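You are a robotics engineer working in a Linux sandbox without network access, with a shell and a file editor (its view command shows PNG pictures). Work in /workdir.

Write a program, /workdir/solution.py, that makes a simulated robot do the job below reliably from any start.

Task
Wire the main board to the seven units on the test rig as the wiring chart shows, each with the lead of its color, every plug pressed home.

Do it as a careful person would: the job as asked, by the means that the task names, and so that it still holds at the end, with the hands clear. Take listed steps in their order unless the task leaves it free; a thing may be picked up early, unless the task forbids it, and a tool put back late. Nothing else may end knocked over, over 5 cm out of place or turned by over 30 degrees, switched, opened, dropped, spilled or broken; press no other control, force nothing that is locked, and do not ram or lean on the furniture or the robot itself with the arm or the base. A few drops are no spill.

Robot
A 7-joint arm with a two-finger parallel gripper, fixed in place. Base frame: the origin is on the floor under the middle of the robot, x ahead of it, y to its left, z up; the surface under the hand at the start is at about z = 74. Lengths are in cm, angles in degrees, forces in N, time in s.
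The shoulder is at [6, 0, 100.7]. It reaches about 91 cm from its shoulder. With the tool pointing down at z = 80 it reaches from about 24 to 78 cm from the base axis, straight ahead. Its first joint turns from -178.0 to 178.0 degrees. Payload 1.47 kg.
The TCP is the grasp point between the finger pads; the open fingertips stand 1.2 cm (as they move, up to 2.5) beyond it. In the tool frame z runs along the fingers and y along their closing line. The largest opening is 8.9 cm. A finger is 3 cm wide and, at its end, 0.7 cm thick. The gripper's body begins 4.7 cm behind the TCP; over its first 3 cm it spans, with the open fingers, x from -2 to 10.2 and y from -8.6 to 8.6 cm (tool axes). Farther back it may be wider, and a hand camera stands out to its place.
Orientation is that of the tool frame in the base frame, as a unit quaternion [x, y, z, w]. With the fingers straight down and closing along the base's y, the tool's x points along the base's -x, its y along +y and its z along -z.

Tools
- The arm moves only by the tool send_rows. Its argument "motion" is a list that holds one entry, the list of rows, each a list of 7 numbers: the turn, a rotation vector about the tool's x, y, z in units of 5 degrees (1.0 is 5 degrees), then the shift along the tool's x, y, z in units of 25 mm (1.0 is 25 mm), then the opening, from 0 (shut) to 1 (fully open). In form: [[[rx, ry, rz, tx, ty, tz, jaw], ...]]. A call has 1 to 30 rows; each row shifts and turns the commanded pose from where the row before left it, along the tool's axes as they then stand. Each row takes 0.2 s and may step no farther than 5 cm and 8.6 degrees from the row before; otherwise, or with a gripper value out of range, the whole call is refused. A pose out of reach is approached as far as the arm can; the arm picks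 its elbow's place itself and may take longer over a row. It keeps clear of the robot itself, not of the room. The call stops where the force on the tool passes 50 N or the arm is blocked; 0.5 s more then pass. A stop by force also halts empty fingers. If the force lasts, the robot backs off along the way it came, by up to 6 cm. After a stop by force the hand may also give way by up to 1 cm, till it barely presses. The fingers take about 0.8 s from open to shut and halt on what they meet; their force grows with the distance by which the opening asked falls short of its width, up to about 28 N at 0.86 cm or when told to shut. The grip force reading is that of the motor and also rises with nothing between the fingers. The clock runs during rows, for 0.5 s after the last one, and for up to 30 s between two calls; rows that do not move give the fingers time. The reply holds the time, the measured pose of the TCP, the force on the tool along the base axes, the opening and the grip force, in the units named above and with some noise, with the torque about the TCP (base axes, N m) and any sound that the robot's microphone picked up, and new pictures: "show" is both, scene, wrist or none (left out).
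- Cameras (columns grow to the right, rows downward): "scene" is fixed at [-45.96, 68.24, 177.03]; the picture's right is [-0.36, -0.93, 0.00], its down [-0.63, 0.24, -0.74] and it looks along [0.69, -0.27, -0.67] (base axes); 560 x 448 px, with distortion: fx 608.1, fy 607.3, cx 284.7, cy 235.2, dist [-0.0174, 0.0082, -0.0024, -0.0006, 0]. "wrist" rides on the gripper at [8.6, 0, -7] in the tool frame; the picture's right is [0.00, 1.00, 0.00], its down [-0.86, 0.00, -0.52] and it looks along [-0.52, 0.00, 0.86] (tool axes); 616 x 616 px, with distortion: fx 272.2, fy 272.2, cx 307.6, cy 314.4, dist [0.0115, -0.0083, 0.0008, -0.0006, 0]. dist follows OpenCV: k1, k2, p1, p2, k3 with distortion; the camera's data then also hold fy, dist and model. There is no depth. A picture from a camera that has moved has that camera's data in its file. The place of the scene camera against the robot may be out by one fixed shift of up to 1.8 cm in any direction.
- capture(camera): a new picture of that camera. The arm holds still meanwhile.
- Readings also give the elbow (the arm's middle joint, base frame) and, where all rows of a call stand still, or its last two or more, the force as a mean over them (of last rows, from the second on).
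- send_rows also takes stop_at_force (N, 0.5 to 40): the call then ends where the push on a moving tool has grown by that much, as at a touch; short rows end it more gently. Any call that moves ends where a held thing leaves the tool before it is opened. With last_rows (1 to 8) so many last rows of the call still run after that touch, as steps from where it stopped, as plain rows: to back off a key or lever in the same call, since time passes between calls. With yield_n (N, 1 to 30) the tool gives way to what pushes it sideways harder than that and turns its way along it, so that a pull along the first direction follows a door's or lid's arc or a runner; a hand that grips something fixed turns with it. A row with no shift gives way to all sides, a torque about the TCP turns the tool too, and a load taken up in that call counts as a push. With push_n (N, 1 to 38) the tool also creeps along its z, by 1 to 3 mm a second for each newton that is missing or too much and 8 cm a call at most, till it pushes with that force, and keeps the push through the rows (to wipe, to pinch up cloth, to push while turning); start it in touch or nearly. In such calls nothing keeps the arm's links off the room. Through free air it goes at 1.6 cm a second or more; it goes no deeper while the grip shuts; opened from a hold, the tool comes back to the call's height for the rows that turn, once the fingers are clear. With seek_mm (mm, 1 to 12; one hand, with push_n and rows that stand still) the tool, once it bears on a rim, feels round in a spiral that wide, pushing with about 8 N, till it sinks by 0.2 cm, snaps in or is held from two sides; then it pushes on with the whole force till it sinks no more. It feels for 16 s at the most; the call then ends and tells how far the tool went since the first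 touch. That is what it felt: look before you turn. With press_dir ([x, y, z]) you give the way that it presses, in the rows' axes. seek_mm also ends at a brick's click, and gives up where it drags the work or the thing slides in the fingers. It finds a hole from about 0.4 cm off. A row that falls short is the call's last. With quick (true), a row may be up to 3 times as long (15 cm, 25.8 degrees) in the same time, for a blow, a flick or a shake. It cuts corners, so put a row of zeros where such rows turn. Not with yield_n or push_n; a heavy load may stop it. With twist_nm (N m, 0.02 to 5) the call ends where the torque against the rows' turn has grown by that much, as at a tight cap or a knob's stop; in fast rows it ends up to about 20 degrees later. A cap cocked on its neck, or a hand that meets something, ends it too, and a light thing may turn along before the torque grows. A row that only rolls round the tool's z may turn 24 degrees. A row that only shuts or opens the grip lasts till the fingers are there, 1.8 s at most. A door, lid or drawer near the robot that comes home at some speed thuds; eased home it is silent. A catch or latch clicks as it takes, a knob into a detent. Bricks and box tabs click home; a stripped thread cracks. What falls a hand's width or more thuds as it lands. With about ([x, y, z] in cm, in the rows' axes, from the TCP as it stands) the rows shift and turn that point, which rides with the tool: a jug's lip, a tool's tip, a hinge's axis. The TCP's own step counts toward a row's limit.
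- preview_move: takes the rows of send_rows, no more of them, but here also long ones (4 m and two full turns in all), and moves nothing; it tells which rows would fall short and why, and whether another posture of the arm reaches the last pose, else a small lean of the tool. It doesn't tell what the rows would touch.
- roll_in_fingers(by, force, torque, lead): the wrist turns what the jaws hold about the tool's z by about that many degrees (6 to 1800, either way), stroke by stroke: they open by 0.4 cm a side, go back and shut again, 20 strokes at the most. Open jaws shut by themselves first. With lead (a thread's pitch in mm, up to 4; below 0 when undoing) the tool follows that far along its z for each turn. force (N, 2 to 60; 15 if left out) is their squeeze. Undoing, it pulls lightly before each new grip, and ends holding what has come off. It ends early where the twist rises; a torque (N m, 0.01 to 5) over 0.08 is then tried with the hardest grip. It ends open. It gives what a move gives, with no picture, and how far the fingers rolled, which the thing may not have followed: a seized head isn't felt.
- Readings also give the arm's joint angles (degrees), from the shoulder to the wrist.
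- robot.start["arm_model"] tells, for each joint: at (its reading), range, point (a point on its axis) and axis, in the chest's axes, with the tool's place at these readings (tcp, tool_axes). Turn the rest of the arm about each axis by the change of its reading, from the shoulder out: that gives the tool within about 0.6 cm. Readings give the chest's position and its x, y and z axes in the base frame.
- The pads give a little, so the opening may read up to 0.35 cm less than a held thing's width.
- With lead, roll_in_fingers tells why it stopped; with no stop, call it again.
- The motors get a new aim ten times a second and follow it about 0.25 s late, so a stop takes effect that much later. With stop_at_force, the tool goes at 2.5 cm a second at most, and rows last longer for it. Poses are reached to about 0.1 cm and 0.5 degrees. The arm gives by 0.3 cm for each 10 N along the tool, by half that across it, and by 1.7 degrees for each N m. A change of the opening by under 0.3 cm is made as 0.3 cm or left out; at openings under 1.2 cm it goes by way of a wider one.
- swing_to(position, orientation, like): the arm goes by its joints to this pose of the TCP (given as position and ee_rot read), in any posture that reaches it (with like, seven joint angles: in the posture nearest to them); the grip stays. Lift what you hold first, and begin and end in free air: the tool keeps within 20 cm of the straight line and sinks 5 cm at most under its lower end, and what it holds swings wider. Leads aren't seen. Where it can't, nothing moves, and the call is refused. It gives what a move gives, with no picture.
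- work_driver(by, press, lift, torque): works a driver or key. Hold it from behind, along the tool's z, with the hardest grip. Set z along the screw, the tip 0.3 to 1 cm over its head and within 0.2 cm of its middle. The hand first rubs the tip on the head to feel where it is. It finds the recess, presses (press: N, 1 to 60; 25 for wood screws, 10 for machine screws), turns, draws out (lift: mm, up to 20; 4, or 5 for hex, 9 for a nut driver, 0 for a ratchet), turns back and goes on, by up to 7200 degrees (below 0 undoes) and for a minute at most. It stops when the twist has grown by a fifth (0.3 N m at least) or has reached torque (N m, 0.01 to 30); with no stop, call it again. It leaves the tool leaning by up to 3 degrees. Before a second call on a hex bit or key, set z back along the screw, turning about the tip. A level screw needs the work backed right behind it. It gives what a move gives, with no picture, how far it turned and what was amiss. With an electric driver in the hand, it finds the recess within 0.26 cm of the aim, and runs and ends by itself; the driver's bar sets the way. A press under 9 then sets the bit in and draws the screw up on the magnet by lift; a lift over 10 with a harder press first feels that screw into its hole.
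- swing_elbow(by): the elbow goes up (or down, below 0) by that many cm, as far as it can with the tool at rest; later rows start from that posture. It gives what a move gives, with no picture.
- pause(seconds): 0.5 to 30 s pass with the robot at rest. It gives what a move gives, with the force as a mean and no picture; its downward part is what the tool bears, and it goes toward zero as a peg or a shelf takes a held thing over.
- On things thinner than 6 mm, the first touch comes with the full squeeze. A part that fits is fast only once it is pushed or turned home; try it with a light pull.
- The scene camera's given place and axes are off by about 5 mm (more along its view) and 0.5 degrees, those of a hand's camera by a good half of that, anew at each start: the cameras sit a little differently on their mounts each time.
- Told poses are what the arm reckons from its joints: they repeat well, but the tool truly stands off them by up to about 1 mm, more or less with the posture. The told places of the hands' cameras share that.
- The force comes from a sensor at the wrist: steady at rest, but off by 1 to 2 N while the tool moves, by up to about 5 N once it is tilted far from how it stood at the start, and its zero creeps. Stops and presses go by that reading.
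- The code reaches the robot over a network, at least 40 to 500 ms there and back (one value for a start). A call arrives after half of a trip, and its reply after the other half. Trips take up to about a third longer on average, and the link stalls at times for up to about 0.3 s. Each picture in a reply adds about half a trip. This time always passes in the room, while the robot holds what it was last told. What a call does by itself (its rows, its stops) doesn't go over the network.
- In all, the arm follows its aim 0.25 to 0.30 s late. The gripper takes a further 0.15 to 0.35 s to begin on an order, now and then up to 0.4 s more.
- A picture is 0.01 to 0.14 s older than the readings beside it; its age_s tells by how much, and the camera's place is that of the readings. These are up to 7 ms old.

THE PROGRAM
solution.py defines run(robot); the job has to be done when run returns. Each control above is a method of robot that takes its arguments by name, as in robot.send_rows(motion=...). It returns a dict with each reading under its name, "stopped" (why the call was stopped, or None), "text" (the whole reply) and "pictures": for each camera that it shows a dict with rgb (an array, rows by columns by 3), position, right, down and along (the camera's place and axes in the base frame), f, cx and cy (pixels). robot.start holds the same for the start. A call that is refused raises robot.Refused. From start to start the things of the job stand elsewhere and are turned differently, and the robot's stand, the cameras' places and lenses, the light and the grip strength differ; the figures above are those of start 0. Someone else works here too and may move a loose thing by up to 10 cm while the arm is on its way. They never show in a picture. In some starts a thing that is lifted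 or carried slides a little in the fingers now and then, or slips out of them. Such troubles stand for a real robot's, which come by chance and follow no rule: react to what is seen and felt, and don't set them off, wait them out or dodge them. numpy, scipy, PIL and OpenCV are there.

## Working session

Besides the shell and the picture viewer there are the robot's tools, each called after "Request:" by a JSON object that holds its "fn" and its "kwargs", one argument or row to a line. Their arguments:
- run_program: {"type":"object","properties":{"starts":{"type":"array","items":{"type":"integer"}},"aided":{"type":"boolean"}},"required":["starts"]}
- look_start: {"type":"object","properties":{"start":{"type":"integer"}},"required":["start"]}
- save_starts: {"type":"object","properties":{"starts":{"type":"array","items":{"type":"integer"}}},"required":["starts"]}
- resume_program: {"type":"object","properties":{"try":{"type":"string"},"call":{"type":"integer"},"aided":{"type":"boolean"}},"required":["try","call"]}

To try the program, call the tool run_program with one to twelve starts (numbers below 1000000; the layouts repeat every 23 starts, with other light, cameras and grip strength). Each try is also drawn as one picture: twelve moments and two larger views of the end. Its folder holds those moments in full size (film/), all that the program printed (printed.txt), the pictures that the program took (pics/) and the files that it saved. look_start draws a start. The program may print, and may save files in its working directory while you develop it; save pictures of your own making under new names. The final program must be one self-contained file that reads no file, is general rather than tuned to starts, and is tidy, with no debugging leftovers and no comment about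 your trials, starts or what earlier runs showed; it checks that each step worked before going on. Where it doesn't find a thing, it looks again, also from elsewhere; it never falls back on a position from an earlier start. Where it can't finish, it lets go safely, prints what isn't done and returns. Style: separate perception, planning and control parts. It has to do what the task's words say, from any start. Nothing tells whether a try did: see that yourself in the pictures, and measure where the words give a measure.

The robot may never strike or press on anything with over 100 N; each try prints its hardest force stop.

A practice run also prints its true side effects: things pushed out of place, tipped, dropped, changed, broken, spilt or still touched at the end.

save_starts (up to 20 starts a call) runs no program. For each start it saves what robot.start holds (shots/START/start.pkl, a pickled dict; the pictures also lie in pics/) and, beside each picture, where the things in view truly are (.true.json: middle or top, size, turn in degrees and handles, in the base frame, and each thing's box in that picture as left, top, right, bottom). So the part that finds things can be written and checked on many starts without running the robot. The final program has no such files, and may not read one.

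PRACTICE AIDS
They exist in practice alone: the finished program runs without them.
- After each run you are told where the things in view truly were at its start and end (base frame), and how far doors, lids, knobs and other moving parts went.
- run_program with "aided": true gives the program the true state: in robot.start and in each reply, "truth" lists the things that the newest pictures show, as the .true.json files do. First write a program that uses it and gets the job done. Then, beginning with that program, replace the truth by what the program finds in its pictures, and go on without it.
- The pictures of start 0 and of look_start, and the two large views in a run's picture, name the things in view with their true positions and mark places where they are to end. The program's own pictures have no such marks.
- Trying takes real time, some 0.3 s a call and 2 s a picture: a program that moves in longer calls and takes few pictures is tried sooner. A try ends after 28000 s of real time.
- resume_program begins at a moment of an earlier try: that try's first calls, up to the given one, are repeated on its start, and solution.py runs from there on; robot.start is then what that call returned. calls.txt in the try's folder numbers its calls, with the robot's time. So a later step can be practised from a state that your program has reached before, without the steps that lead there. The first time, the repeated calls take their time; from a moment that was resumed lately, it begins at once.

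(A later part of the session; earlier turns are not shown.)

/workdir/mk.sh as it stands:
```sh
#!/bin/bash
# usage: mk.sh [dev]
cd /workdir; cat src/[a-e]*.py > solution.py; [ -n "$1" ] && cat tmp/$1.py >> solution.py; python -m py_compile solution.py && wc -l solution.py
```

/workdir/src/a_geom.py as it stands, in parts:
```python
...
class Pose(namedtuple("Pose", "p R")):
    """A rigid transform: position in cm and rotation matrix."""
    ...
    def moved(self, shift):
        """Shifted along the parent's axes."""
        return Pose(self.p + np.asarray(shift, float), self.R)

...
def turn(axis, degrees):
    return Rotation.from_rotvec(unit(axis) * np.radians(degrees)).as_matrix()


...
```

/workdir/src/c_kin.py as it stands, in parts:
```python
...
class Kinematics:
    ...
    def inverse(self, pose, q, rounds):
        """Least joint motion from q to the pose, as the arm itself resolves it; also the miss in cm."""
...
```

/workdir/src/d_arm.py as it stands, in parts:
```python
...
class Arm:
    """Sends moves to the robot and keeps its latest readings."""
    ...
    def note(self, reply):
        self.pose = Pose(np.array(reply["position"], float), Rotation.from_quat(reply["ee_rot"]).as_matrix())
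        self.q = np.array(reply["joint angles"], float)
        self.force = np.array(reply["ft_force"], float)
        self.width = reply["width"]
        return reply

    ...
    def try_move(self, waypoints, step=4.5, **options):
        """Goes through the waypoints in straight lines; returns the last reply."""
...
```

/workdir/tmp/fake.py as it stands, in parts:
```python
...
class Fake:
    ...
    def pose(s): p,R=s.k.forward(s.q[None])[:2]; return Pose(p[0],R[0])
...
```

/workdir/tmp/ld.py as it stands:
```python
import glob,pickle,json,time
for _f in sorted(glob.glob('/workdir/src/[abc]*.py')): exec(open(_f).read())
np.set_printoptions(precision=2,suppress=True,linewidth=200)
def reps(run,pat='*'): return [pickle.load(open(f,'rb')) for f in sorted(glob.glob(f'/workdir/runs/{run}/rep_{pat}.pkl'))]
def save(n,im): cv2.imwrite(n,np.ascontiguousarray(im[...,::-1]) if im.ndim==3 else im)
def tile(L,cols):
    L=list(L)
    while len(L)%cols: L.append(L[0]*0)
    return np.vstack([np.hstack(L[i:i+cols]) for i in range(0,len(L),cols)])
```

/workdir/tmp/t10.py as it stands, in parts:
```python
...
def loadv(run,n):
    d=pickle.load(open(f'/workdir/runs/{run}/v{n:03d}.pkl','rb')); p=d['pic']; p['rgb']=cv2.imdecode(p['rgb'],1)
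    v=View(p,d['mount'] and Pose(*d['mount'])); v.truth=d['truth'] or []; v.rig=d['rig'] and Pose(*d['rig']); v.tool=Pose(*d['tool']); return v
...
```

```bash
cd /workdir && cat runs/007_start1/log.txt | cut -c1-230; echo; cat runs/007_start11/log.txt | cut -c1-230; cat tmp/e6.py; cat tmp/t10.py
```

```text
[1 5s]   swing [-30. -42.   2. 163.  24.  37. -45.] off 1.0
[9 17s] rig [ 44.69 -14.08  74.06] -89.8 mount [ 0.17 -0.24 -0.29] [0.03 0.06 0.08] [('blue', 1, 0), ('red', 0, 0), ('purple', 4, 1), ('yellow', 3, 0), ('white', 2, 1), ('green', 6, 1), ('orange', 5, 0)]
[11 21s]   swing [-65.  13.  92. 141. -17.  81. 134.] off 2.0
[12 24s]   swing [-83.  50. 144. 150. -63.  72.  89.] off 2.0
[14 24s] scan (-36, 6) {'blue': ([[-39.0, -8.0], [-35.0, 21.0]], 0.0), 'white': ([[-27.0, 15.0], [-29.0, -13.0]], 0.0), 'green': ([[-46.0, -16.0], [-48.0, 13.0]], 0.0), 'orange': ([[-35.0, -17.0], [-34.0, 12.0]], 0.09)}
[15 29s]   swing [-96.  54.  94. 106. -58.  67.  -7.] off 3.0
[16 32s]   swing [-136.   43.   85.  105.  -17.   51.  -53.] off 1.0
[18 33s] scan (36, 6) {'red': ([[35.0, -9.0], [32.0, 19.0]], 0.0), 'purple': ([[41.0, -8.0], [43.0, 20.0]], 0.0), 'yellow': ([[28.0, -13.0], [28.0, 15.0]], 0.0)}
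[18 33s] == connect_board purple
[19 37s]   swing [-79.  35.  39.  97. -84.  17.  13.] off 3.0
[23 41s] inspect purple [43.14 20.26  0.46] [85. -4. 71.] | err [-0.03 -0.09  0.02] dpitch 4 dyaw -1
[23 41s] SETBACK approach the arm finds no grip on the purple plug w 8.88 q [-85.  71.  60.  65. -40.  45. -35.]
[25 44s] == connect_board purple
[26 46s]   swing [-85.  38.  48.  97. -89.  21.  13.] off 3.0
[30 50s] inspect purple [43.12 20.27  0.51] [86. -5. 71.] | err [-0.02 -0.03  0.  ] dpitch 5 dyaw -1
[30 50s] SETBACK approach the arm finds no grip on the purple plug w 8.88 q [-86.  72.  63.  66. -44.  46. -33.]
[32 54s] == connect_board white
[33 57s]   swing [-67.  27.  86. 106. -35.  50.  11.] off 2.0
[34 60s]   swing [-46. -12.  75. 131. -37.  40.  54.] off 1.0
[38 64s] inspect white [-27.16  15.3    0.65] [ 86.  -3. -12.] | err [-0.08 -0.19  0.  ] dpitch 3 dyaw 0
[39 68s] approach plug [-27.16  15.3    0.65] [86. -3.  0.] lean 60 w 1.8 open 3.4
[44 73s] grasped plug [-27.04  15.29   0.65] [86. -3.  0.] lean 60 w 1.8 open 3.4 width 1.83 | err [-0.12 -0.29  0.  ] dpitch 3 dyaw -1
[47 84s] carried to [3.6 0.  5. ] side 0
[48 84s] inhand w 1.83 | err [-0.11  0.11  0.02] dpitch -4 dyaw -90 q [-28.  14. -11. 115.  27.  74.  37.]
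[50 87s]   > stopped in row 5: the force on the tool changed by as much as was aske heard None went None F [0.5, -0.5, 1.3] w 1.83
[51 91s]   > stopped in row 3: it sank and bears again, or is held from two sides;  heard snap went [0.01, -0.17, -1.08] F [1.8, 0.6, 1.8] w 1.8
[51 91s] HOME off [ 0.   -0.01 -0.04]
[53 95s] == connect_unit white
[54 99s]   swing [  44.  -42.  -73.  131.   -6.   85. -152.] off 1.0
[58 103s] inspect white [-15.58  -8.65   1.33] [ 55. -30. -10.] | err [-0.17 -0.09 -0.35] dpitch 58 dyaw -5
[58 103s] SETBACK approach the arm finds no grip on the white plug w 2.61 q [ 110.  -35. -116.  117.  -19.   87. -117.]
[60 108s] == connect_unit white
[61 110s]   swing [  44.  -42.  -73.  131.   -6.   85. -152.] off 1.0
[65 114s] inspect white [-15.59  -8.66   1.34] [ 56. -31. -10.] | err [-0.18 -0.08 -0.35] dpitch 59 dyaw -6
[65 114s] SETBACK approach the arm finds no grip on the white plug w 3.39 q [ 110.  -35. -116.  117.  -19.   87. -116.]
[67 119s] == connect_board green
[68 122s]   swing [  89.   -2.  -54.   92.   60.   19. -133.] off 4.0
[69 125s]   swing [  63.   41.   -8.   69.  144.  -66. -124.] off 4.0
[73 129s] inspect green [-47.74  12.55   0.45] [94. -9. 90.] 
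[75 136s]   swing [-58. -43. 110. 131.  71. -20. -16.] off 3.0
[76 139s]   swing [-62. -67.  95. 138.  -8. -20.  79.] off 2.0
[77 141s] approach plug [-47.74  12.55   0.45] [94. -9.  0.] lean 64 w 1.2 open 2.8
[83 147s] SETBACK grasp the fingers did not close squarely on the green plug w 1.83 q [-70. -95. 114. 130.  10. -32.  91.]
[85 151s] == connect_board green
[87 155s]   swing [ -2.  22.  62. 110. -65.  68.  73.] off 3.0
[91 159s] inspect green [-46.82   8.32   0.49] [96. -5. 88.] 
[92 162s] approach plug [-46.82   8.32   0.49] [96. -5. -2.] lean 60 w 1.2 open 2.8
[97 167s] SETBACK grasp the fingers did not close squarely on the green plug w 1.8 q [   0.   42.   47.  133. -139.   71.  144.]
[99 171s] == connect_board yellow
[100 173s]   swing [ -40.  -10.   65.  111. -107.   10.   92.] off 4.0
[101 176s]   swing [-117.   37.   79.  121.  -60.   21.  -15.] off 2.0
[105 180s] inspect yellow [27.73 15.54  0.56] [92. -3. -4.] | err [ 0.09 -0.15 -0.1 ] dpitch 3 dyaw -1
[107 185s]   swing [ -67.   23.   23.  107.   86.   34. -123.] off 2.0
[108 187s] approach plug [27.73 15.54  0.56] [92. -3. -4.] lean 60 w 1.4 open 3.0
[113 192s] grasped plug [27.79 15.47  0.56] [90. -3. -4.] lean 60 w 1.4 open 3.0 width 1.44 | err [ 0.09 -0.21 -0.04] dpitch 3 dyaw 1
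[116 202s] carried to [0. 0. 5.] side 0
[117 202s] inhand w 1.44 | err [ 0.05 -0.02  0.05] dpitch -2 dyaw 57 q [-149.  -31.  104.  118.   49.   86.   23.]
[119 205s]   > stopped in row 4: the force on the tool changed by as much as was aske heard None went None F [-0.4, 0.3, 1.6] w 1.41
[120 214s]   > stopped in row 3: it sank and bears again, or is held from two sides;  heard None went [-0.27, 0.11, -0.43] F [-0.3, 1.0, 1.7] w 1.41
[122 216s]   > stopped in row 4: the force on the tool changed by as much as was aske heard None went None F [0.2, 0.4, 1.3] w 1.41
[123 225s]   > stopped in row 3: it sank and bears again, or is held from two sides;  heard None went [-0.13, 0.03, -0.23] F [-0.4, 1.2, 2.9] w 1.41
[123 225s] SETBACK press_home the plug did not snap in w 1.41 q [-153.  -38.  111.  121.   57.   82.   15.]
[125 228s] == connect_board yellow
[126 231s]   swing [-111.   25.   70.  124.  -33.   12.  -32.] off 1.0
[132 239s]   swing [-111.   26.   70.  124.  -13.   11.  -99.] off 1.0
[140 248s] SETBACK inspect the yellow plug was not found w 2.19 q [-76.  63.  40.  58.   4.  72. -64.]
[142 252s] == connect_board blue
[146 259s] inspect blue [-35.29  20.63   0.57] [82. -3. 92.] | err [-0.13 -0.06  0.01] dpitch 3 dyaw 1
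[148 264s]   swing [-82. -47. 102. 133.   2. -15.  54.] off 10.0
[149 266s] approach plug [-35.29  20.63   0.57] [82. -3.  2.] lean 60 w 1.4 open 3.0
[154 271s] grasped plug [-35.3   20.64   0.57] [84. -3.  2.] lean 60 w 1.4 open 3.0 width 1.44 | err [ 0.06 -0.12  0.  ] dpitch 3 dyaw -1
[157 282s] carried to [-10.8  -0.    5. ] side 180
[158 282s] inhand w 1.44 | err [ 0.09  0.01 -0.03] dpitch -2 dyaw 48 q [ 24.  -4. -11. 138. -36.  58. -54.]
[160 286s]   > stopped in row 4: the force on the tool changed by as much as was aske heard None went None F [-0.5, 0.0, 0.5] w 1.41
[161 290s]   > stopped in row 3: it sank and bears again, or is held from two sides;  heard snap went [0.08, 0.14, -0.79] F [-0.1, -0.5, 1.7] w 1.41
[161 290s] HOME off [-0.05  0.06 -0.  ]
[163 294s] == connect_unit blue
[164 297s]   swing [ 52.  11. -56. 118. -18.  64.  35.] off 5.0
[165 299s]   swing [ 61.  40. -87. 111.   9.  93.  87.] off 0.0
[169 302s] inspect blue [  5.58 -10.14   1.18] [-85.  29.  13.] | err [ 0.08 -0.02 -0.04] dpitch 1 dyaw 63
[170 305s] approach plug [  5.58 -10.14   1.18] [-85.  29.  13.] lean 60 w 1.4 open 3.0
[175 311s] grasped plug [  5.61 -10.09   1.22] [-83.  28.  14.] lean 60 w 1.4 open 3.0 width 1.41 | err [0.08 0.02 0.02] dpitch 2 dyaw 61
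[177 315s] carried to [-12.8   6.8   4.6] side -90
[178 315s] inhand w 1.41 | err [0.06 0.11 0.02] dpitch -1 dyaw -34 q [ 105.   57. -110.  149.   83.   52.  122.]
[180 319s]   > stopped in row 5: the force on the tool changed by as much as was aske heard None went None F [0.6, -0.4, 2.2] w 1.41
[181 322s]   > stopped in row 3: it sank and bears again, or is held from two sides;  heard snap went [-0.04, -0.01, -0.79] F [1.6, 0.3, 2.0] w 1.41
[181 322s] HOME off [-0.05  0.07 -0.02]
[184 328s]   swing [ 66.  18. -72. 103.  43.  26. 108.] off 2.0
[185 331s]   swing [ 56. -40.  -7. 153. -41.  50.  73.] off 1.0
[187 332s] scan (-36, 6) {'yellow': ([[-16.0, -13.0], [28.0, -13.0]], 0.0), 'green': ([[-47.0, 8.0], [-46.0, -16.0]], 0.0), 'orange': ([[-35.0, -17.0], [-34.0, 12.0]], 0.0)}
[187 332s] == connect_board orange
[188 335s]   swing [103.  -3. -60. 127. -52.  55.  69.] off 1.0
[192 339s] inspect orange [-34.06  11.9    0.55] [87. -3. 93.] 
[194 343s]   swing [ 145.  -10. -126.  127. -125.   -3.  112.] off 8.0
[195 345s]   swing [ 109.  -29.  -75.  143. -119.   53.  122.] off 2.0
[196 346s] approach plug [-34.06  11.9    0.55] [87. -3.  3.] lean 60 w 1.4 open 3.0
[201 352s] grasped plug [-34.04  11.92   0.55] [88. -3.  3.] lean 60 w 1.4 open 3.0 width 1.44 
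[204 361s] carried to [10.8  0.   5. ] side 0
[205 361s] inhand w 1.41  q [ 76. -83. -83. 100. -52.  97.  89.]
[207 365s]   > stopped in row 4: the force on the tool changed by as much as was aske heard None went None F [0.5, 0.2, 0.8] w 1.41
[208 368s]   > stopped in row 3: it sank and bears again, or is held from two sides;  heard None went [0.07, -0.22, -0.67] F [1.1, 0.6, 1.5] w 1.41
[210 371s]   > stopped in row 4: the force on the tool changed by as much as was aske heard None went None F [0.3, 0.0, 0.8] w 1.41
[211 377s]   > stopped in row 3: it sank and bears again, or is held from two sides;  heard None went [0.0, -0.42, -0.57] F [0.6, 0.4, 1.1] w 1.41
[211 377s] SETBACK press_home the plug did not snap in w 1.41 q [ 77. -89. -91.  95. -51.  94.  83.]
[213 380s] == connect_board orange
[214 383s]   swing [136. -29. -82. 125. -72.  77.  79.] off 4.0
[220 390s]   swing [ 92. -54. -67. 148. -88.  46.  25.] off 4.0
[228 401s] SETBACK inspect the orange plug was not found w 2.19 q [117. -80. -93. 108. -52.  67. -62.]
[230 405s] == connect_board red
[234 412s] inspect red [32.41 19.05  0.54] [94. -4. 86.] | err [-0.1  -0.11 -0.02] dpitch 4 dyaw -1
[236 417s]   swing [  95.  -44. -130.   94.   53.   23. -108.] off 2.0
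[237 419s] approach plug [32.41 19.05  0.54] [94. -4. -4.] lean 60 w 1.4 open 3.0
[242 424s] grasped plug [32.45 19.05  0.54] [94. -4. -4.] lean 60 w 1.4 open 3.0 width 1.41 | err [ 0.11 -0.15 -0.02] dpitch 4 dyaw 0
[245 434s] carried to [-7.2 -0.   5. ] side 180
[246 434s] inhand w 1.41 | err [ 0.22  0.06 -0.1 ] dpitch -3 dyaw -32 q [  98.   62.  -96.  139.   39.   57. -116.]
[248 437s]   > stopped in row 4: the force on the tool changed by as much as was aske heard None went None F [0.7, 0.0, 2.4] w 1.41
[251 456s]   > stopped in row 2: the force on the tool changed by as much as was aske heard None went None F [2.0, -0.4, 0.6] w 1.41
[252 470s]   > stopped in row 3: it sank and bears again, or is held from two sides;  heard None went [0.38, 0.0, -0.51] F [0.3, -0.6, 3.2] w 1.41
[252 470s] SETBACK press_home the plug did not snap in w 1.41 q [  94.   57.  -83.  142.   40.   44. -114.]
[254 474s] == connect_board red
[255 476s]   swing [ 116.   22. -137.  112.   22.   30.  -86.] off 3.0
[256 478s]   swing [ 128.  -16. -162.  124.   28.  -11.  -86.] off 3.0
[268 492s] SETBACK inspect the red plug was not found w 2.19 q [ 110.  -48. -153.   79.   16.   46.  -81.]
[270 496s] end [0, 4, 8]

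[1 5s]   swing [ 65. -45. -71. 138. -62.  43.  31.] off 3.0
[9 15s]   swing [  84.   -4. -107.  110.    1.   57.  128.] off 1.0
[10 16s]   swing [ 48.  32. -70. 101.  37.  63. 147.] off 1.0
[12 17s] rig [59.64 -8.93 74.07] -90.1 mount [ 0.07  0.06 -0.17] [-0.03  0.04 -0.05] [('blue', 1, 0), ('red', 0, 0), ('purple', 4, 1), ('yellow', 3, 0), ('white', 2, 1), ('green', 6, 1), ('orange', 5, 0)]
[14 22s]   swing [ 64.  -9. -26. 129. -41.  37.  66.] off 0.0
[16 24s] scan (-36, 6) {'blue': ([[-40.0, -5.0], [-40.0, 24.0]], 0.0), 'white': ([[-32.0, 17.0], [-28.0, -12.0]], 0.0), 'green': ([[-40.0, -16.0], [-43.0, 12.0]], 0.0), 'orange': ([[-33.0, -6.0], [-34.0, 23.0]], 0.0)}
[18 29s] scan (36, 6) {'red': ([[31.0, -7.0], [26.0, 20.0]], 0.54), 'purple': ([[37.0, -15.0], [35.0, 13.0]], 0.0), 'yellow': ([[27.0, -17.0], [31.0, 11.0]], 0.0)}
[18 29s] == connect_board purple
[22 35s] inspect purple [35.13 13.01  0.5 ] [94. -5.  8.] | err [0.03 0.02 0.05] dpitch 5 dyaw -1
[24 40s]   swing [ 103.  -59. -123.   78.   25.   23.  -77.] off 5.0
[25 42s] approach plug [35.13 13.01  0.5 ] [94. -5.  8.] lean 60 w 1.8 open 3.4
[30 46s] grasped plug [34.97 13.01  0.52] [94. -5.  8.] lean 60 w 1.8 open 3.4 width 1.88 | err [0.03 0.18 0.04] dpitch 5 dyaw -1
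[33 55s] carried to [-3.6  0.   5. ] side 180
[34 55s] inhand w 1.83 | err [ 0.01  0.02 -0.  ] dpitch -4 dyaw -75 q [ 146.  -31. -129.  104.  -56.   75.  -50.]
[36 58s]   > stopped in row 4: the force on the tool changed by as much as was aske heard None went None F [0.1, 0.2, 0.7] w 1.83
[37 64s]   > stopped in row 3: it sank and bears again, or is held from two sides;  heard None went [0.06, 0.59, -1.17] F [0.0, -0.7, 0.1] w 1.81
[39 67s]   > stopped in row 5: the force on the tool changed by as much as was aske heard None went None F [-0.4, 0.1, 0.1] w 1.81
[40 75s]   > stopped in row 3: it sank and bears again, or is held from two sides;  heard None went [0.03, 0.36, -0.59] F [-0.5, -0.2, 0.6] w 1.81
[40 75s] SETBACK press_home the plug did not snap in w 1.81 q [ 152.  -42. -132.  103.  -68.   79.  -40.]
[42 78s] == connect_board purple
[48 88s]   swing [  86.  -51. -109.  102.  -98.   27.    1.] off 1.0
[56 96s] SETBACK inspect the purple plug was not found w 2.6 q [ 100.  -77. -108.   65.  -49.   53.  -41.]
[58 99s] == connect_board white
[59 102s]   swing [ 86. -25. -59. 107. -40.  72.   4.] off 4.0
[60 105s]   swing [ 37.  26.  -8.  94. -42.  43.  44.] off 0.0
[64 109s] inspect white [-31.6   16.54   0.75] [95. -6. 85.] | err [-0.07  0.23  0.05] dpitch 6 dyaw 3
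[66 116s]   swing [   9.   28.   12.   99. -125.   22.  123.] off 2.0
[67 117s] approach plug [-31.6   16.54   0.75] [95. -6. -5.] lean 60 w 1.2 open 2.8
[73 122s] SETBACK grasp the fingers did not close squarely on the white plug w 1.83 q [   5.   50.   17.   96. -157.   34.  146.]
[75 126s] == connect_board white
[79 131s] inspect white [-31.49  16.6    0.71] [97. -7. 84.] | err [-0.09  0.18 -0.01] dpitch 7 dyaw 3
[81 136s]   swing [-22.  20.  11.  92. -90.  55.  90.] off 1.0
[82 138s]   swing [   6.   28.   14.   99. -129.   21.  125.] off 2.0
[83 139s] approach plug [-31.49  16.6    0.71] [97. -7. -6.] lean 60 w 1.2 open 2.8
[88 144s] SETBACK grasp the fingers did not close squarely on the white plug w 1.88 q [   4.   50.   19.   97. -155.   37.  144.]
[90 148s] == connect_board green
[98 159s] inspect green [-42.96  12.35   0.47] [95. -1.  4.] 
[99 161s] approach plug [-42.96  12.35   0.47] [95. -1.  4.] lean 60 w 1.8 open 3.4
[104 166s] grasped plug [-43.03  12.3    0.47] [97. -1.  3.] lean 60 w 1.8 open 3.4 width 1.83 
[104 166s] SETBACK carry the arm finds no way on with the plug w 1.83 q [ 65.  69. -40. 100.  20. -28.  37.]
[106 170s] == connect_board green
[110 174s] inspect green [-43.08  12.38   0.36] [95. -7. 89.] 
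[110 174s] SETBACK approach the arm finds no grip on the green plug w 2.65 q [ 15.  32.  18. 112.  47.  -2. -23.]
[112 177s] == connect_board yellow
[116 183s] inspect yellow [31.1  10.83  0.5 ] [84. -2. -2.] | err [0.13 0.04 0.03] dpitch 2 dyaw -1
[118 187s]   swing [ -39.   32.    6.   93.   96.   22. -115.] off 1.0
[119 188s] approach plug [31.1  10.83  0.5 ] [84. -2. -2.] lean 60 w 1.4 open 3.0
[124 193s] grasped plug [31.08 10.89  0.5 ] [82. -2. -2.] lean 60 w 1.4 open 3.0 width 1.4 | err [ 0.13  0.07 -0.03] dpitch 2 dyaw 0
[127 202s] carried to [0. 0. 5.] side 0
[128 202s] inhand w 1.4 | err [0.13 0.06 0.03] dpitch -2 dyaw 27 q [-59.  37.  46.  96.   4.  66.  71.]
[130 204s]   > stopped in row 4: the force on the tool changed by as much as was aske heard None went None F [0.4, -0.4, 0.4] w 1.4
[133 225s]   > stopped in row 5: the force on the tool changed by as much as was aske heard None went None F [0.3, -0.7, 0.0] w 1.4
[134 231s]   > stopped in row 3: it sank and bears again, or is held from two sides;  heard None went [-0.01, -0.39, -0.63] F [0.3, -0.4, -0.2] w 1.4
[134 231s] SETBACK press_home the plug did not snap in w 1.4 q [-57.  47.  41.  93.   6.  64.  63.]
[136 235s] == connect_board yellow
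[137 237s]   swing [-72.  29.  59.  98. -12.  59.  41.] off 3.0
[138 238s]   swing [-71.  26.  42. 107. -51.  19.   4.] off 1.0
[150 253s] SETBACK inspect the yellow plug was not found w 2.2 q [-78.  73.  62.  60. -22.  60. -39.]
[152 257s] == connect_board blue
[153 259s]   swing [-28.  45.  40.  50.  -5.  73.  -5.] off 2.0
[154 262s]   swing [ 47.  64. -34.  37.  -6.  65.  30.] off 1.0
[158 266s] inspect blue [-40.16  23.63   0.56] [90. -1. 93.] | err [ 0.07 -0.08  0.05] dpitch 1 dyaw 1
[159 268s] approach plug [-40.16  23.63   0.56] [90. -1.  3.] lean 60 w 1.4 open 3.0
[164 274s] grasped plug [-40.19  23.67   0.56] [93. -2.  3.] lean 60 w 1.4 open 3.0 width 1.44 | err [0.08 0.1  0.01] dpitch 2 dyaw -1
[167 285s] carried to [-10.8  -0.    5. ] side 180
[168 285s] inhand w 1.44 | err [ 0.08  0.   -0.03] dpitch -2 dyaw 0 q [ 151.  -38. -123.   99.  -58.   84.  -44.]
[170 288s]   > stopped in row 4: the force on the tool changed by as much as was aske heard None went None F [-0.4, -0.7, -0.3] w 1.4
[171 292s]   > stopped in row 3: it sank and bears again, or is held from two sides;  heard snap went [0.07, 0.14, -0.81] F [-0.7, -1.3, 0.6] w 1.4
[171 292s] HOME off [0.02 0.02 0.02]
[173 295s] == connect_unit blue
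[174 298s]   swing [  92.   -0. -113.   93.  -10.  108.   34.] off 1.0
[175 301s]   swing [ 27.  49. -54.  67.  12. 111. 100.] off 1.0
[179 304s] inspect blue [  5.62 -10.24   0.97] [ -85.   17. -174.] | err [-0.05  0.08 -0.1 ] dpitch -1 dyaw 71
[180 306s] approach plug [  5.62 -10.24   0.97] [-85.  17.   6.] lean 60 w 1.4 open 3.0
[185 311s] grasped plug [  5.69 -10.19   0.99] [-83.  16.   7.] lean 60 w 1.4 open 3.0 width 1.44 | err [ 0.05 -0.   -0.06] dpitch 0 dyaw 67
[187 315s] carried to [-12.8   6.8   4.6] side -90
[188 315s] inhand w 1.4 | err [0.06 0.06 0.03] dpitch 0 dyaw -41 q [ 70.  27. -68. 122.  52.  23. 147.]
[190 318s]   > stopped in row 4: the force on the tool changed by as much as was aske heard None went None F [1.2, -2.0, -0.2] w 1.4
[191 322s]   > stopped in row 3: it sank and bears again, or is held from two sides;  heard snap went [-0.03, -0.02, -0.76] F [1.3, -0.7, 0.1] w 1.4
[191 322s] HOME off [ 0.06  0.04 -0.06]
[194 328s]   swing [ 90.  16. -58. 112.   0.  13. 114.] off 1.0
[195 331s]   swing [ 76. -10. -38. 129. -44.  39.  68.] off 4.0
[197 332s] scan (-36, 6) {'yellow': ([[-14.0, -9.0], [27.0, -17.0]], 0.0), 'white': ([[-32.0, 17.0], [-28.0, -12.0]], 0.0), 'green': ([[-43.0, 12.0], [-40.0, -16.0]], 0.0), 'orange': ([[-33.0, -6.0], [-34.0, 22.0]], 0.0)}
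[197 332s] == connect_board orange
[201 337s] inspect orange [-33.51  21.94   0.57] [  92.   -2. -176.] 
[203 341s]   swing [ 20.  40. -11.  88.  -5.  -7.  29.] off 1.0
[204 342s]   swing [ 50.  47. -43.  95. -14. -13.  51.] off 18.0
[205 344s] approach plug [-33.51  21.94   0.57] [92. -2.  4.] lean 60 w 1.4 open 3.0
[210 348s] grasped plug [-33.49  21.94   0.56] [94. -3.  4.] lean 60 w 1.4 open 3.0 width 1.44 
[213 357s] carried to [10.8  0.   5. ] side -30
[214 357s] inhand w 1.4  q [  3.  33. -45.  99.  56.  73.  56.]
[216 360s]   > stopped in row 4: the force on the tool changed by as much as was aske heard None went None F [2.8, -2.3, 0.2] w 1.4
[217 364s]   > stopped in row 3: it sank and bears again, or is held from two sides;  heard snap went [0.04, -0.2, -0.92] F [0.8, -1.0, -0.4] w 1.4
[217 364s] HOME off [0.08 0.09 0.  ]
[219 367s] == connect_unit orange
[220 370s]   swing [-40.  29.  14.  81.  64.  99. -21.] off 0.0
[221 373s]   swing [ -93.   44.   79.  102.   -7.   85. -147.] off 0.0
[225 376s] inspect orange [-5.53 -8.87  1.07] [-111.   29.    3.] 
[227 380s]   swing [ -57.   50.   76.   84.  -28.  109. -135.] off 1.0
[228 381s] approach plug [-5.53 -8.87  1.07] [-111.   29.    3.] lean 60 w 1.4 open 2.3
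[233 385s] grasped plug [-5.47 -9.    1.02] [-112.   29.    3.] lean 60 w 1.4 open 2.3 width 1.4 
[235 390s] carried to [12.8  6.8  4.6] side -90
[236 390s] inhand w 1.4  q [ -90.   56.   81.  110.  -69.   43. -162.]
[238 393s]   > stopped in row 5: the force on the tool changed by as much as was aske heard None went None F [2.9, -0.4, 0.3] w 1.4
[239 397s]   > stopped in row 3: it sank and bears again, or is held from two sides;  heard snap went [0.01, 0.02, -0.8] F [1.0, -0.1, 1.4] w 1.4
[239 397s] HOME off [ 0.03  0.16 -0.1 ]
[242 405s]   swing [-49. -46.  76. 129.  43.  38.   6.] off 3.0
[244 406s] scan (-36, 6) {'yellow': ([[-15.0, -10.0], [27.0, -17.0]], 0.0), 'white': ([[-32.0, 17.0], [-28.0, -12.0]], 0.0), 'green': ([[-43.0, 12.0], [-40.0, -16.0]], 0.0)}
[244 406s] == connect_board red
[248 413s] inspect red [25.81 20.63  0.41] [102.  -3. 177.] | err [-0.22 -0.12 -0.1 ] dpitch 3 dyaw 0
[249 415s] approach plug [25.81 20.63  0.41] [102.  -3.  -3.] lean 50 w 1.4 open 3.0
[254 420s] grasped plug [25.83 20.56  0.41] [101.  -3.  -2.] lean 50 w 1.4 open 3.0 width 1.44 | err [ 0.22  0.11 -0.02] dpitch 3 dyaw 0
[257 430s] carried to [-7.2  0.   5. ] side 180
[258 430s] inhand w 1.4 | err [ 0.29 -0.1   0.02] dpitch -3 dyaw 23 q [ -8.  29.  28. 100. -52.  78. -48.]
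[260 432s]   > stopped in row 3: the force on the tool changed by as much as was aske heard None went None F [0.2, -0.8, -0.2] w 1.4
[261 442s]   > stopped in row 3: it sank and bears again, or is held from two sides;  heard None went [0.23, -0.22, -0.43] F [-0.6, -1.0, 1.1] w 1.44
[263 444s]   > stopped in row 4: the force on the tool changed by as much as was aske heard None went None F [-0.2, -0.8, -0.1] w 1.44
[264 462s] SETBACK press_home the plug did not snap in w 1.44 q [ -5.  34.  24. 105. -57.  70. -44.]
[266 466s] == connect_board red
[274 477s] SETBACK inspect the arm finds no pose from which to look w 2.2 q [-41.  46.  14.  86.  37.  21. -32.]
[276 481s] end [0, 6, 8, 12]

def run(robot):
    np.set_printoptions(precision=2,suppress=True,linewidth=220)
    a=Arm.__new__(Arm); a.robot=robot; a.opening=0; a.mount=None; a.note(robot.start)
    def tr(r): return [(t['centre'],t['yaw'],t['tilt']) for t in r['truth'] if t['name']=='purple plug' and t['centre'][2]>77]
    c=np.array([59.8,-5.23,86.0]); goal=np.array([59.67,-5.33,79.0])
    base=Pose(goal,turn([1,0,0],4.5))@Pose(c,np.eye(3)).inverse()@a.pose
    def go(d,show='none'):
        r=a.try_move([base.moved(d)],step=2.5,show=show); return r
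    def probe(dx,dy):
        go([dx,dy,1.3]); r=a.try_move([base.moved([dx,dy,0])],step=0.15,stop_at_force=2.5)
        print('probe',dx,dy,a.pose.p-base.p,r['ft_force'],r.get('heard'),bool(r['stopped'])); a.move([a.pose.moved(UP*(1.3-(a.pose.p-base.p)[2]))])
    print(tr(go([0,0,1.5],'wrist')))
    for d in ((0,0),(0.1,0),(-.1,0),(.2,0),(-.2,0),(0,.1),(0,-.1),(0,.2),(0,-.2),(0,.35),(0,-.35)): probe(*d)
    print(tr(go([0,0,1.15],'wrist')))
    for i in range(12):
        r=a.send([np.r_[0,0,0,a.pose.R.T@(-UP*0.15)/2.5],np.zeros(6),np.zeros(6)],show='wrist' if i%2 else 'none')
        print(round(1.15-.15*(i+1),2),a.pose.p-base.p,r.get('mean force'),r.get('heard'),tr(r) if i%2 else '')
        if r.get('heard'): break
    for i in range(12):
        r=a.send([np.r_[0,0,0,a.pose.R.T@(UP*0.15)/2.5],np.zeros(6),np.zeros(6)],show='wrist' if i%3==2 else 'none')
        print('up',a.pose.p-base.p,r.get('mean force'),r.get('heard'),tr(r) if i%3==2 else '')
exec(open('/workdir/tmp/ld.py').read())
W=[('blue',0,0,1),('red',0,1,0),('purple',1,2,4),('yellow',0,3,3),('white',1,4,2),('green',1,5,6),('orange',0,6,5)]
LEADS={c:Lead(c,FLAT_BODY if f else ROUND_BODY,j,7+u) for c,f,j,u in W}
def overlay(view,lead,pose,h=2.9,size=240):
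    c=view.project(pose.p); s=view.scale(pose.p)*h; k=size/(2*s)
    M=np.array([[k,0,size/2-k*c[0]],[0,k,size/2-k*c[1]]]); im=cv2.warpAffine(view.rgb,M,(size,size),flags=cv2.INTER_CUBIC)
    C=np.array(list(itertools.product((-1,1),repeat=3))); P=view.project(pose.out(C*lead.body))@M[:,:2].T+M[:,2]
    for i,j in itertools.combinations(range(8),2):
        if abs(C[i]-C[j]).sum()==2: cv2.line(im,tuple(P[i].round().astype(int).tolist()),tuple(P[j].round().astype(int).tolist()),(0,255,255),1)
    P=view.project(pose.out([[0,0,1.2],[0,0,2.2]]))@M[:,:2].T+M[:,2]; cv2.line(im,*[tuple(p.round().astype(int).tolist()) for p in P],(255,0,255),1)
    return im
def ypr(R):
    z=R[:,2]; y=heading(z); p=-np.degrees(np.arcsin(z[2])); r=heading((plug_axes(y,p).T@R)[:,0]); return np.array([y,p,r]).round(1)
def loadv(run,n):
    d=pickle.load(open(f'/workdir/runs/{run}/v{n:03d}.pkl','rb')); p=d['pic']; p['rgb']=cv2.imdecode(p['rgb'],1)
    v=View(p,d['mount'] and Pose(*d['mount'])); v.truth=d['truth'] or []; v.rig=d['rig'] and Pose(*d['rig']); v.tool=Pose(*d['tool']); return v
def vs(run): return sorted(int(f[-7:-4]) for f in glob.glob(f'/workdir/runs/{run}/v*.pkl'))
def layer_ov(view,lead,pose,size=240):
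    import copy; v=copy.copy(view); L=view.layers(lead.colour); v.rgb=(np.dstack([L[...,0],L[...,0],np.maximum(L[...,0],L[...,1])])*255).astype(np.uint8); return overlay(v,lead,pose,size=size)
```

```bash
cd /workdir && ls runs/009_start11 runs/009_start11/pics | head -50; cat runs/009_start11/printed.txt | cut -c1-200; cat tmp/ld.py; python - <<'E'
exec(open('/workdir/tmp/t10.py').read())
v=loadv('007_start1',117)
for t in v.truth: print(t)
E
```

```text
runs/009_start11:
calls.txt
film
film.png
pics
printed.txt
solution.py

runs/009_start11/pics:
045_wrist.json
045_wrist.png
085_wrist.json
085_wrist.png
088_wrist.json
088_wrist.png
090_wrist.json
090_wrist.png
092_wrist.json
092_wrist.png
095_wrist.json
095_wrist.png
097_wrist.json
097_wrist.png
100_wrist.json
100_wrist.png
103_wrist.json
103_wrist.png
107_wrist.json
107_wrist.png
110_wrist.json
110_wrist.png
114_wrist.json
114_wrist.png
[([59.6, -5.3, 80.5], 5.0, 2)]
probe 0 0 [0.04 0.04 0.85] [0.0, -0.1, 0.8] None True
probe 0.1 0 [ 0.1  -0.01  0.91] [0.0, 0.1, 0.2] None True
probe -0.1 0 [-0.07  0.04  0.81] [-0.2, 0.1, 0.2] None True
probe 0.2 0 [ 0.13 -0.    0.89] [-0.4, 0.4, 0.2] None True
probe -0.2 0 [-0.1   0.03  0.84] [0.2, -0.1, 0.4] None True
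probe 0 0.1 [0.   0.17 0.81] [-0.3, -0.2, 0.9] None True
probe 0 -0.1 [-0.01 -0.05  0.91] [-0.4, 0.1, 0.7] None True
probe 0 0.2 [0.01 0.29 0.78] [-0.6, 0.2, 0.6] None True
probe 0 -0.2 [ 0.06 -0.16  0.91] [-0.2, 0.0, -0.1] None True
probe 0 0.35 [0.05 0.29 0.76] [0.2, -0.1, 0.1] None True
probe 0 -0.35 [ 0.   -0.33  0.89] [-0.4, 0.3, 0.3] None True
[([59.7, -5.4, 80.2], 3.0, 7)]
1.0 [-0.01  0.02  0.96] [-0.15, 0.04, -0.28] None 
0.85 [0.01 0.02 0.89] [-0.11, 0.18, 0.01] None [([59.7, -5.4, 79.9], 3.0, 7)]
0.7 [0.06 0.02 0.88] [-1.66, 0.52, 3.36] None 
0.55 [0.05 0.08 0.84] [-2.3, 0.41, 5.49] None [([59.7, -5.4, 79.9], 3.0, 8)]
0.4 [0.06 0.09 0.84] [-2.39, 1.4, 7.29] None 
0.25 [0.14 0.15 0.82] [-2.94, 1.77, 10.04] None [([59.8, -5.3, 79.9], 2.0, 10)]
0.1 [0.15 0.19 0.79] [-3.14, 2.03, 11.9] None 
-0.05 [0.16 0.29 0.73] [-3.81, 2.58, 12.96] None [([59.8, -5.2, 79.8], 1.0, 13)]
-0.2 [0.19 0.46 0.63] [-4.74, 4.23, 14.36] None 
-0.35 [0.2  0.47 0.62] [-5.61, 5.1, 15.79] None [([59.8, -5.1, 79.8], 0.0, 17)]
-0.5 [0.21 0.61 0.53] [-6.17, 6.13, 17.8] None 
-0.65 [0.21 0.71 0.47] [-6.01, 6.87, 18.15] None [([59.8, -4.9, 79.7], -1.0, 22)]
up [0.2  0.72 0.45] [-5.44, 7.55, 15.44] None 
up [0.2  0.71 0.46] [-4.71, 7.55, 13.75] None 
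up [0.19 0.69 0.47] [-3.03, 7.56, 10.17] None [([59.8, -4.9, 79.7], -1.0, 22)]
up [0.19 0.67 0.48] [-2.12, 7.62, 8.22] None 
up [0.18 0.62 0.47] [-0.71, 6.4, 6.28] None 
up [0.14 0.36 0.56] [-0.68, 4.17, 4.72] None [([59.8, -5.1, 79.8], 0.0, 18)]
up [0.11 0.04 0.58] [-0.45, 1.39, 2.56] None 
up [ 0.02 -0.04  0.6 ] [-0.12, 0.02, 0.56] None 
up [0.01 0.01 0.69] [-0.41, 0.12, -0.34] None [([59.6, -5.5, 79.9], -1.0, 17)]
up [-0.01  0.02  0.93] [-0.4, -0.03, -0.37] None 
up [-0.03  0.01  1.  ] [-0.41, -0.03, -0.46] None 
up [-0.01  0.02  1.2 ] [-0.35, -0.14, -0.47] None [([59.6, -5.5, 80.5], -1.0, 17)]
import glob,pickle,json,time
for _f in sorted(glob.glob('/workdir/src/[abc]*.py')): exec(open(_f).read())
np.set_printoptions(precision=2,suppress=True,linewidth=200)
def reps(run,pat='*'): return [pickle.load(open(f,'rb')) for f in sorted(glob.glob(f'/workdir/runs/{run}/rep_{pat}.pkl'))]
def save(n,im): cv2.imwrite(n,np.ascontiguousarray(im[...,::-1]) if im.ndim==3 else im)
def tile(L,cols):
    L=list(L)
    while len(L)%cols: L.append(L[0]*0)
    return np.vstack([np.hstack(L[i:i+cols]) for i in range(0,len(L),cols)])
{'name': 'red lead', 'centre': [49.6, -47.3, 74.3], 'corners': [[62.0, -46.4, 74.7], [37.2, -48.3, 74.7], [37.2, -48.3, 74.7], [62.0, -46.4, 74.7]], 'top_z': 74.7}
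{'name': 'red plug', 'centre': [35.3, -48.5, 74.7], 'size': [1.4, 1.4, 4.2], 'yaw': -86.0, 'tilt': 90, 'foot_top_z': [74.0, 75.4]}
{'name': 'red plug', 'centre': [63.9, -46.3, 74.7], 'size': [1.4, 1.4, 4.2], 'yaw': -86.0, 'tilt': 90, 'foot_top_z': [74.0, 75.4]}
{'name': 'blue lead', 'centre': [51.1, 23.2, 74.3], 'corners': [[38.8, 24.6, 74.7], [38.8, 24.6, 74.7], [63.4, 21.6, 74.7], [63.4, 21.6, 74.7]], 'top_z': 74.7}
{'name': 'blue plug', 'centre': [36.9, 24.9, 74.7], 'size': [1.4, 1.4, 4.2], 'yaw': -97.0, 'tilt': 90, 'foot_top_z': [74.0, 75.4]}
{'name': 'blue plug', 'centre': [65.3, 21.4, 74.7], 'size': [1.4, 1.4, 4.2], 'yaw': -97.0, 'tilt': 90, 'foot_top_z': [74.0, 75.4]}
{'name': 'white lead', 'centre': [42.8, -8.4, 80.9], 'corners': [[37.2, 0.5, 76.0], [37.2, 0.5, 76.0], [44.7, -17.8, 80.9], [44.9, -17.8, 81.9]], 'top_z': 83.6}
{'name': 'white plug', 'centre': [35.9, 1.6, 75.1], 'size': [1.8, 1.2, 4.2], 'yaw': -130.0, 'tilt': 62, 'foot_top_z': [73.6, 76.6]}
{'name': 'white plug', 'centre': [44.7, -17.7, 79.0], 'size': [1.8, 1.2, 4.2], 'yaw': -179.0, 'tilt': 3, 'foot_top_z': [76.9, 81.2]}
{'name': 'yellow lead', 'centre': [40.0, -7.1, 84.5], 'corners': [[33.6, -0.7, 76.5], [33.6, -0.7, 76.5], [44.6, -14.3, 87.9], [44.7, -14.3, 88.4]], 'top_z': 90.2}
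{'name': 'yellow plug', 'centre': [32.3, 0.2, 75.4], 'size': [1.4, 1.4, 4.2], 'yaw': -125.0, 'tilt': 54, 'foot_top_z': [73.5, 77.2]}
{'name': 'yellow plug', 'centre': [44.7, -14.2, 86.0], 'size': [1.4, 1.4, 4.2], 'yaw': 179.0, 'tilt': 3, 'foot_top_z': [83.8, 88.2]}
{'name': 'purple lead', 'centre': [50.9, -55.7, 74.3], 'corners': [[38.6, -54.8, 74.6], [38.6, -54.8, 74.6], [63.3, -56.9, 74.6], [63.3, -56.9, 74.6]], 'top_z': 74.6}
{'name': 'purple plug', 'centre': [36.7, -54.6, 74.6], 'size': [1.8, 1.2, 4.2], 'yaw': -95.0, 'tilt': 90, 'foot_top_z': [74.0, 75.2]}
{'name': 'purple plug', 'centre': [65.2, -57.1, 74.6], 'size': [1.8, 1.2, 4.2], 'yaw': -95.0, 'tilt': 90, 'foot_top_z': [74.0, 75.2]}
{'name': 'orange lead', 'centre': [42.2, 20.7, 74.3], 'corners': [[29.8, 21.1, 74.7], [29.8, 21.1, 74.7], [54.6, 20.2, 74.7], [54.6, 20.2, 74.7]], 'top_z': 74.7}
```

```bash
cd /workdir && python - <<'E'
exec(open('/workdir/tmp/t10.py').read())
L=[]
for n in ('045','085','088','092','097','103'):
    im=cv2.imread(f'runs/009_start11/pics/{n}_wrist.png')[...,::-1]
    L.append(cv2.resize(im[230:390,228:388],None,fx=3,fy=3,interpolation=cv2.INTER_CUBIC))
save('tmp/a.png',tile(L,3))
E
```

```text
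(no output)
```

View /workdir/tmp/a.png

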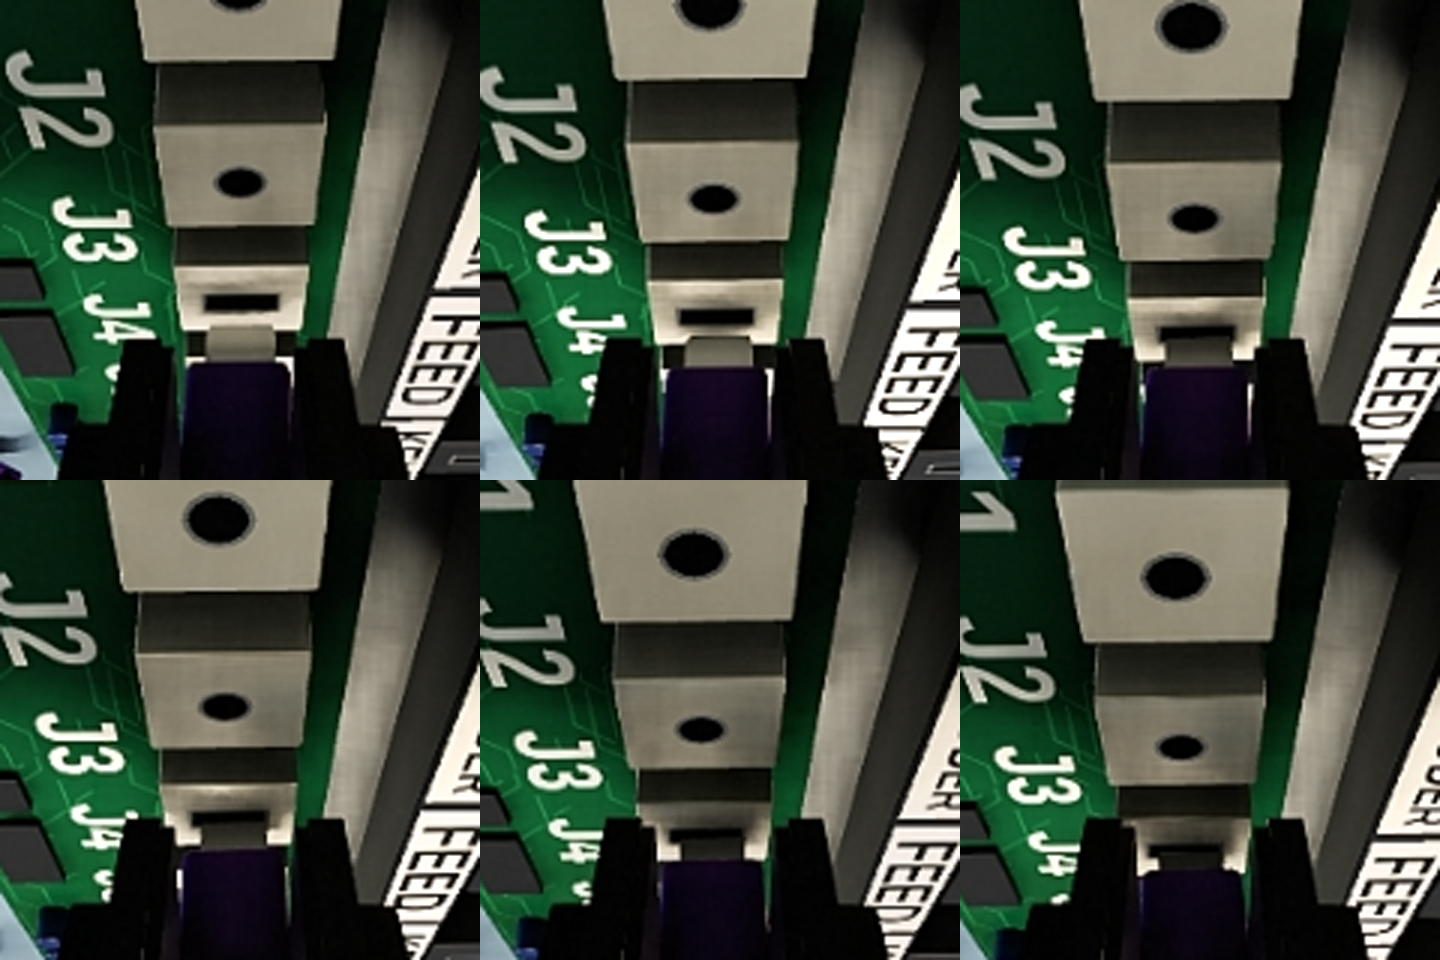

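```bash
cd /workdir && cat > tmp/e7.py <<'E'


def run(robot):
    np.set_printoptions(precision=2,suppress=True,linewidth=220)
    a=Arm.__new__(Arm); a.robot=robot; a.opening=0; a.mount=None; a.note(robot.start)
    def tr(r): return [(t['centre'],t['yaw'],t['tilt']) for t in r['truth'] if t['name']=='purple plug' and t['centre'][2]>77]
    c=np.array([59.8,-5.23,86.0]); goal=np.array([59.67,-5.33,79.0])
    base=Pose(goal,turn([1,0,0],3.5))@Pose(c,np.eye(3)).inverse()@a.pose
    def go(d,show='none'):
        r=a.try_move([base.moved(d)],step=2.5,show=show); return r
    def trial(dx,dy):
        r=go([dx,dy,1.4],'wrist'); t0=tr(r)
        r=a.try_move([base.moved([dx,dy,-0.7])],step=0.3,show='wrist')
        print('push',dx,dy,t0,'->',a.pose.p-base.p,r['ft_force'],r.get('heard'),r['stopped'],tr(r))
        r=a.try_move([base.moved([dx,dy,0.1])],step=0.3); print('  ease',a.pose.p-base.p,r['ft_force'])
        r=a.try_move([base.moved([dx,dy,1.6])],step=0.3,show='wrist'); print('  up',a.pose.p-base.p,r['ft_force'],r.get('heard'),r['stopped'],tr(r))
    for d in ((0,0),(0.15,0),(-.15,0),(0,.15),(0,-.15)): trial(*d)
E
./mk.sh e7
```

```text
1336 solution.py
```

Request:
{"fn": "resume_program", "kwargs": {
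  "try": "007_start11",
  "call": 33,
  "aided": true
}}

```text
start 11: the program ran to its end; ended at 84 s after 20 calls; force stops 0; side effects: mb purple lead b is still touched; picture: runs/010_start11/film.png
truly, at the start (base frame, cm): red lead middle [66.1, -37.4, 74.3]; red plug middle [52.1, -40.2, 74.7], turned -80.0 degrees; red plug middle [80.2, -34.9, 74.7], turned -79.0 degrees; blue lead middle [69.2, 31.0, 74.3]; blue plug middle [54.9, 30.7, 74.7], turned -89.0 degrees; blue plug middle [83.5, 31.1, 74.7], turned -89.0 degrees; white lead middle [62.2, 20.8, 74.3]; white plug middle [48.1, 18.7, 74.6], turned -82.0 degrees; white plug middle [76.4, 22.7, 74.6], turned -82.0 degrees; yellow lead middle [56.4, -38.0, 74.5]; yellow plug middle [42.2, -36.1, 74.7], turned -98.0 degrees; yellow plug middle [70.5, -40.1, 74.7], turned -98.0 degrees; purple lead middle [58.4, -44.7, 74.3]; purple plug middle [44.1, -45.5, 74.6], turned -87.0 degrees; purple plug middle [72.7, -44.1, 74.6], turned -87.0 degrees; orange lead middle [68.5, 24.4, 74.3]
truly, at the end (base frame, cm): red lead middle [66.1, -37.4, 74.3]; red plug middle [52.1, -40.2, 74.7], turned -80.0 degrees; red plug middle [80.2, -34.9, 74.7], turned -79.0 degrees; blue lead middle [69.2, 31.0, 74.3]; blue plug middle [54.9, 30.7, 74.7], turned -89.0 degrees; blue plug middle [83.5, 31.1, 74.7], turned -89.0 degrees; white lead middle [62.2, 20.8, 74.3]; white plug middle [48.1, 18.7, 74.6], turned -82.0 degrees; white plug middle [76.4, 22.7, 74.6], turned -82.0 degrees; yellow lead middle [56.4, -38.0, 74.5]; yellow plug middle [42.2, -36.1, 74.7], turned -98.0 degrees; yellow plug middle [70.5, -40.1, 74.7], turned -98.0 degrees; purple lead middle [55.6, -14.0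, 81.7]; purple plug middle [49.0, -24.3, 75.1], turned -39.0 degrees; purple plug middle [59.5, -5.9, 80.3], turned -1.0 degrees; orange lead middle [68.5, 24.4, 74.3]
push 0 0 [([59.7, -5.4, 80.4], 5.0, 2)] -> [0.17 0.35 0.31] [-5.1, 2.8, 17.9] None None [([59.8, -5.1, 79.5], 0.0, 10)]
  ease [0.13 0.3  0.26] [-3.4, 5.6, 19.1]
  up [-0.09 -0.26  0.41] [5.5, 3.2, -3.6] None None [([59.6, -5.5, 79.6], 0.0, 3)]
push 0.15 0 [([59.5, -5.7, 80.7], -1.0, 2)] -> [ 0.16 -0.06  0.05] [-8.0, -1.1, 16.5] None None [([59.8, -5.3, 79.4], -1.0, 2)]
  ease [ 0.15 -0.03  0.04] [-8.7, -1.5, 15.6]
  up [0.14 0.12 0.83] [-0.1, 0.0, -0.2] None None [([59.8, -5.1, 80.1], -1.0, 2)]
push -0.15 0 [([59.5, -5.4, 80.7], -1.0, 3)] -> [0.01 0.33 0.31] [-5.7, 2.3, 17.6] None None [([59.6, -5.1, 79.8], -2.0, 11)]
  ease [-0.01  0.33  0.31] [-4.1, 4.9, 20.5]
  up [-0.42 -0.74  0.34] [-0.5, -0.4, -0.1] None None [([59.2, -6.0, 79.9], -1.0, 6)]
push 0 0.15 [([59.7, -5.1, 81.0], -1.0, 6)] -> [0.07 0.2  0.03] [-3.8, 0.2, 12.8] None None [([59.7, -5.1, 79.6], -1.0, 7)]
  ease [0.05 0.15 0.05] [-1.4, 0.0, 10.8]
  up [-0.15  0.04  0.98] [-0.2, 0.3, -0.4] None None [([59.5, -5.2, 80.5], -1.0, 6)]
push 0 -0.15 [([59.7, -5.5, 81.0], -1.0, 7)] -> [0.06 0.03 0.2 ] [-4.9, 0.4, 15.3] None None [([59.7, -5.3, 79.9], -1.0, 9)]
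  ease [0.05 0.09 0.2 ] [-5.1, 3.7, 17.7]
  up [-0.16 -0.56  0.64] [-0.4, 0.4, -0.4] None None [([59.5, -5.9, 80.3], -1.0, 10)]
```

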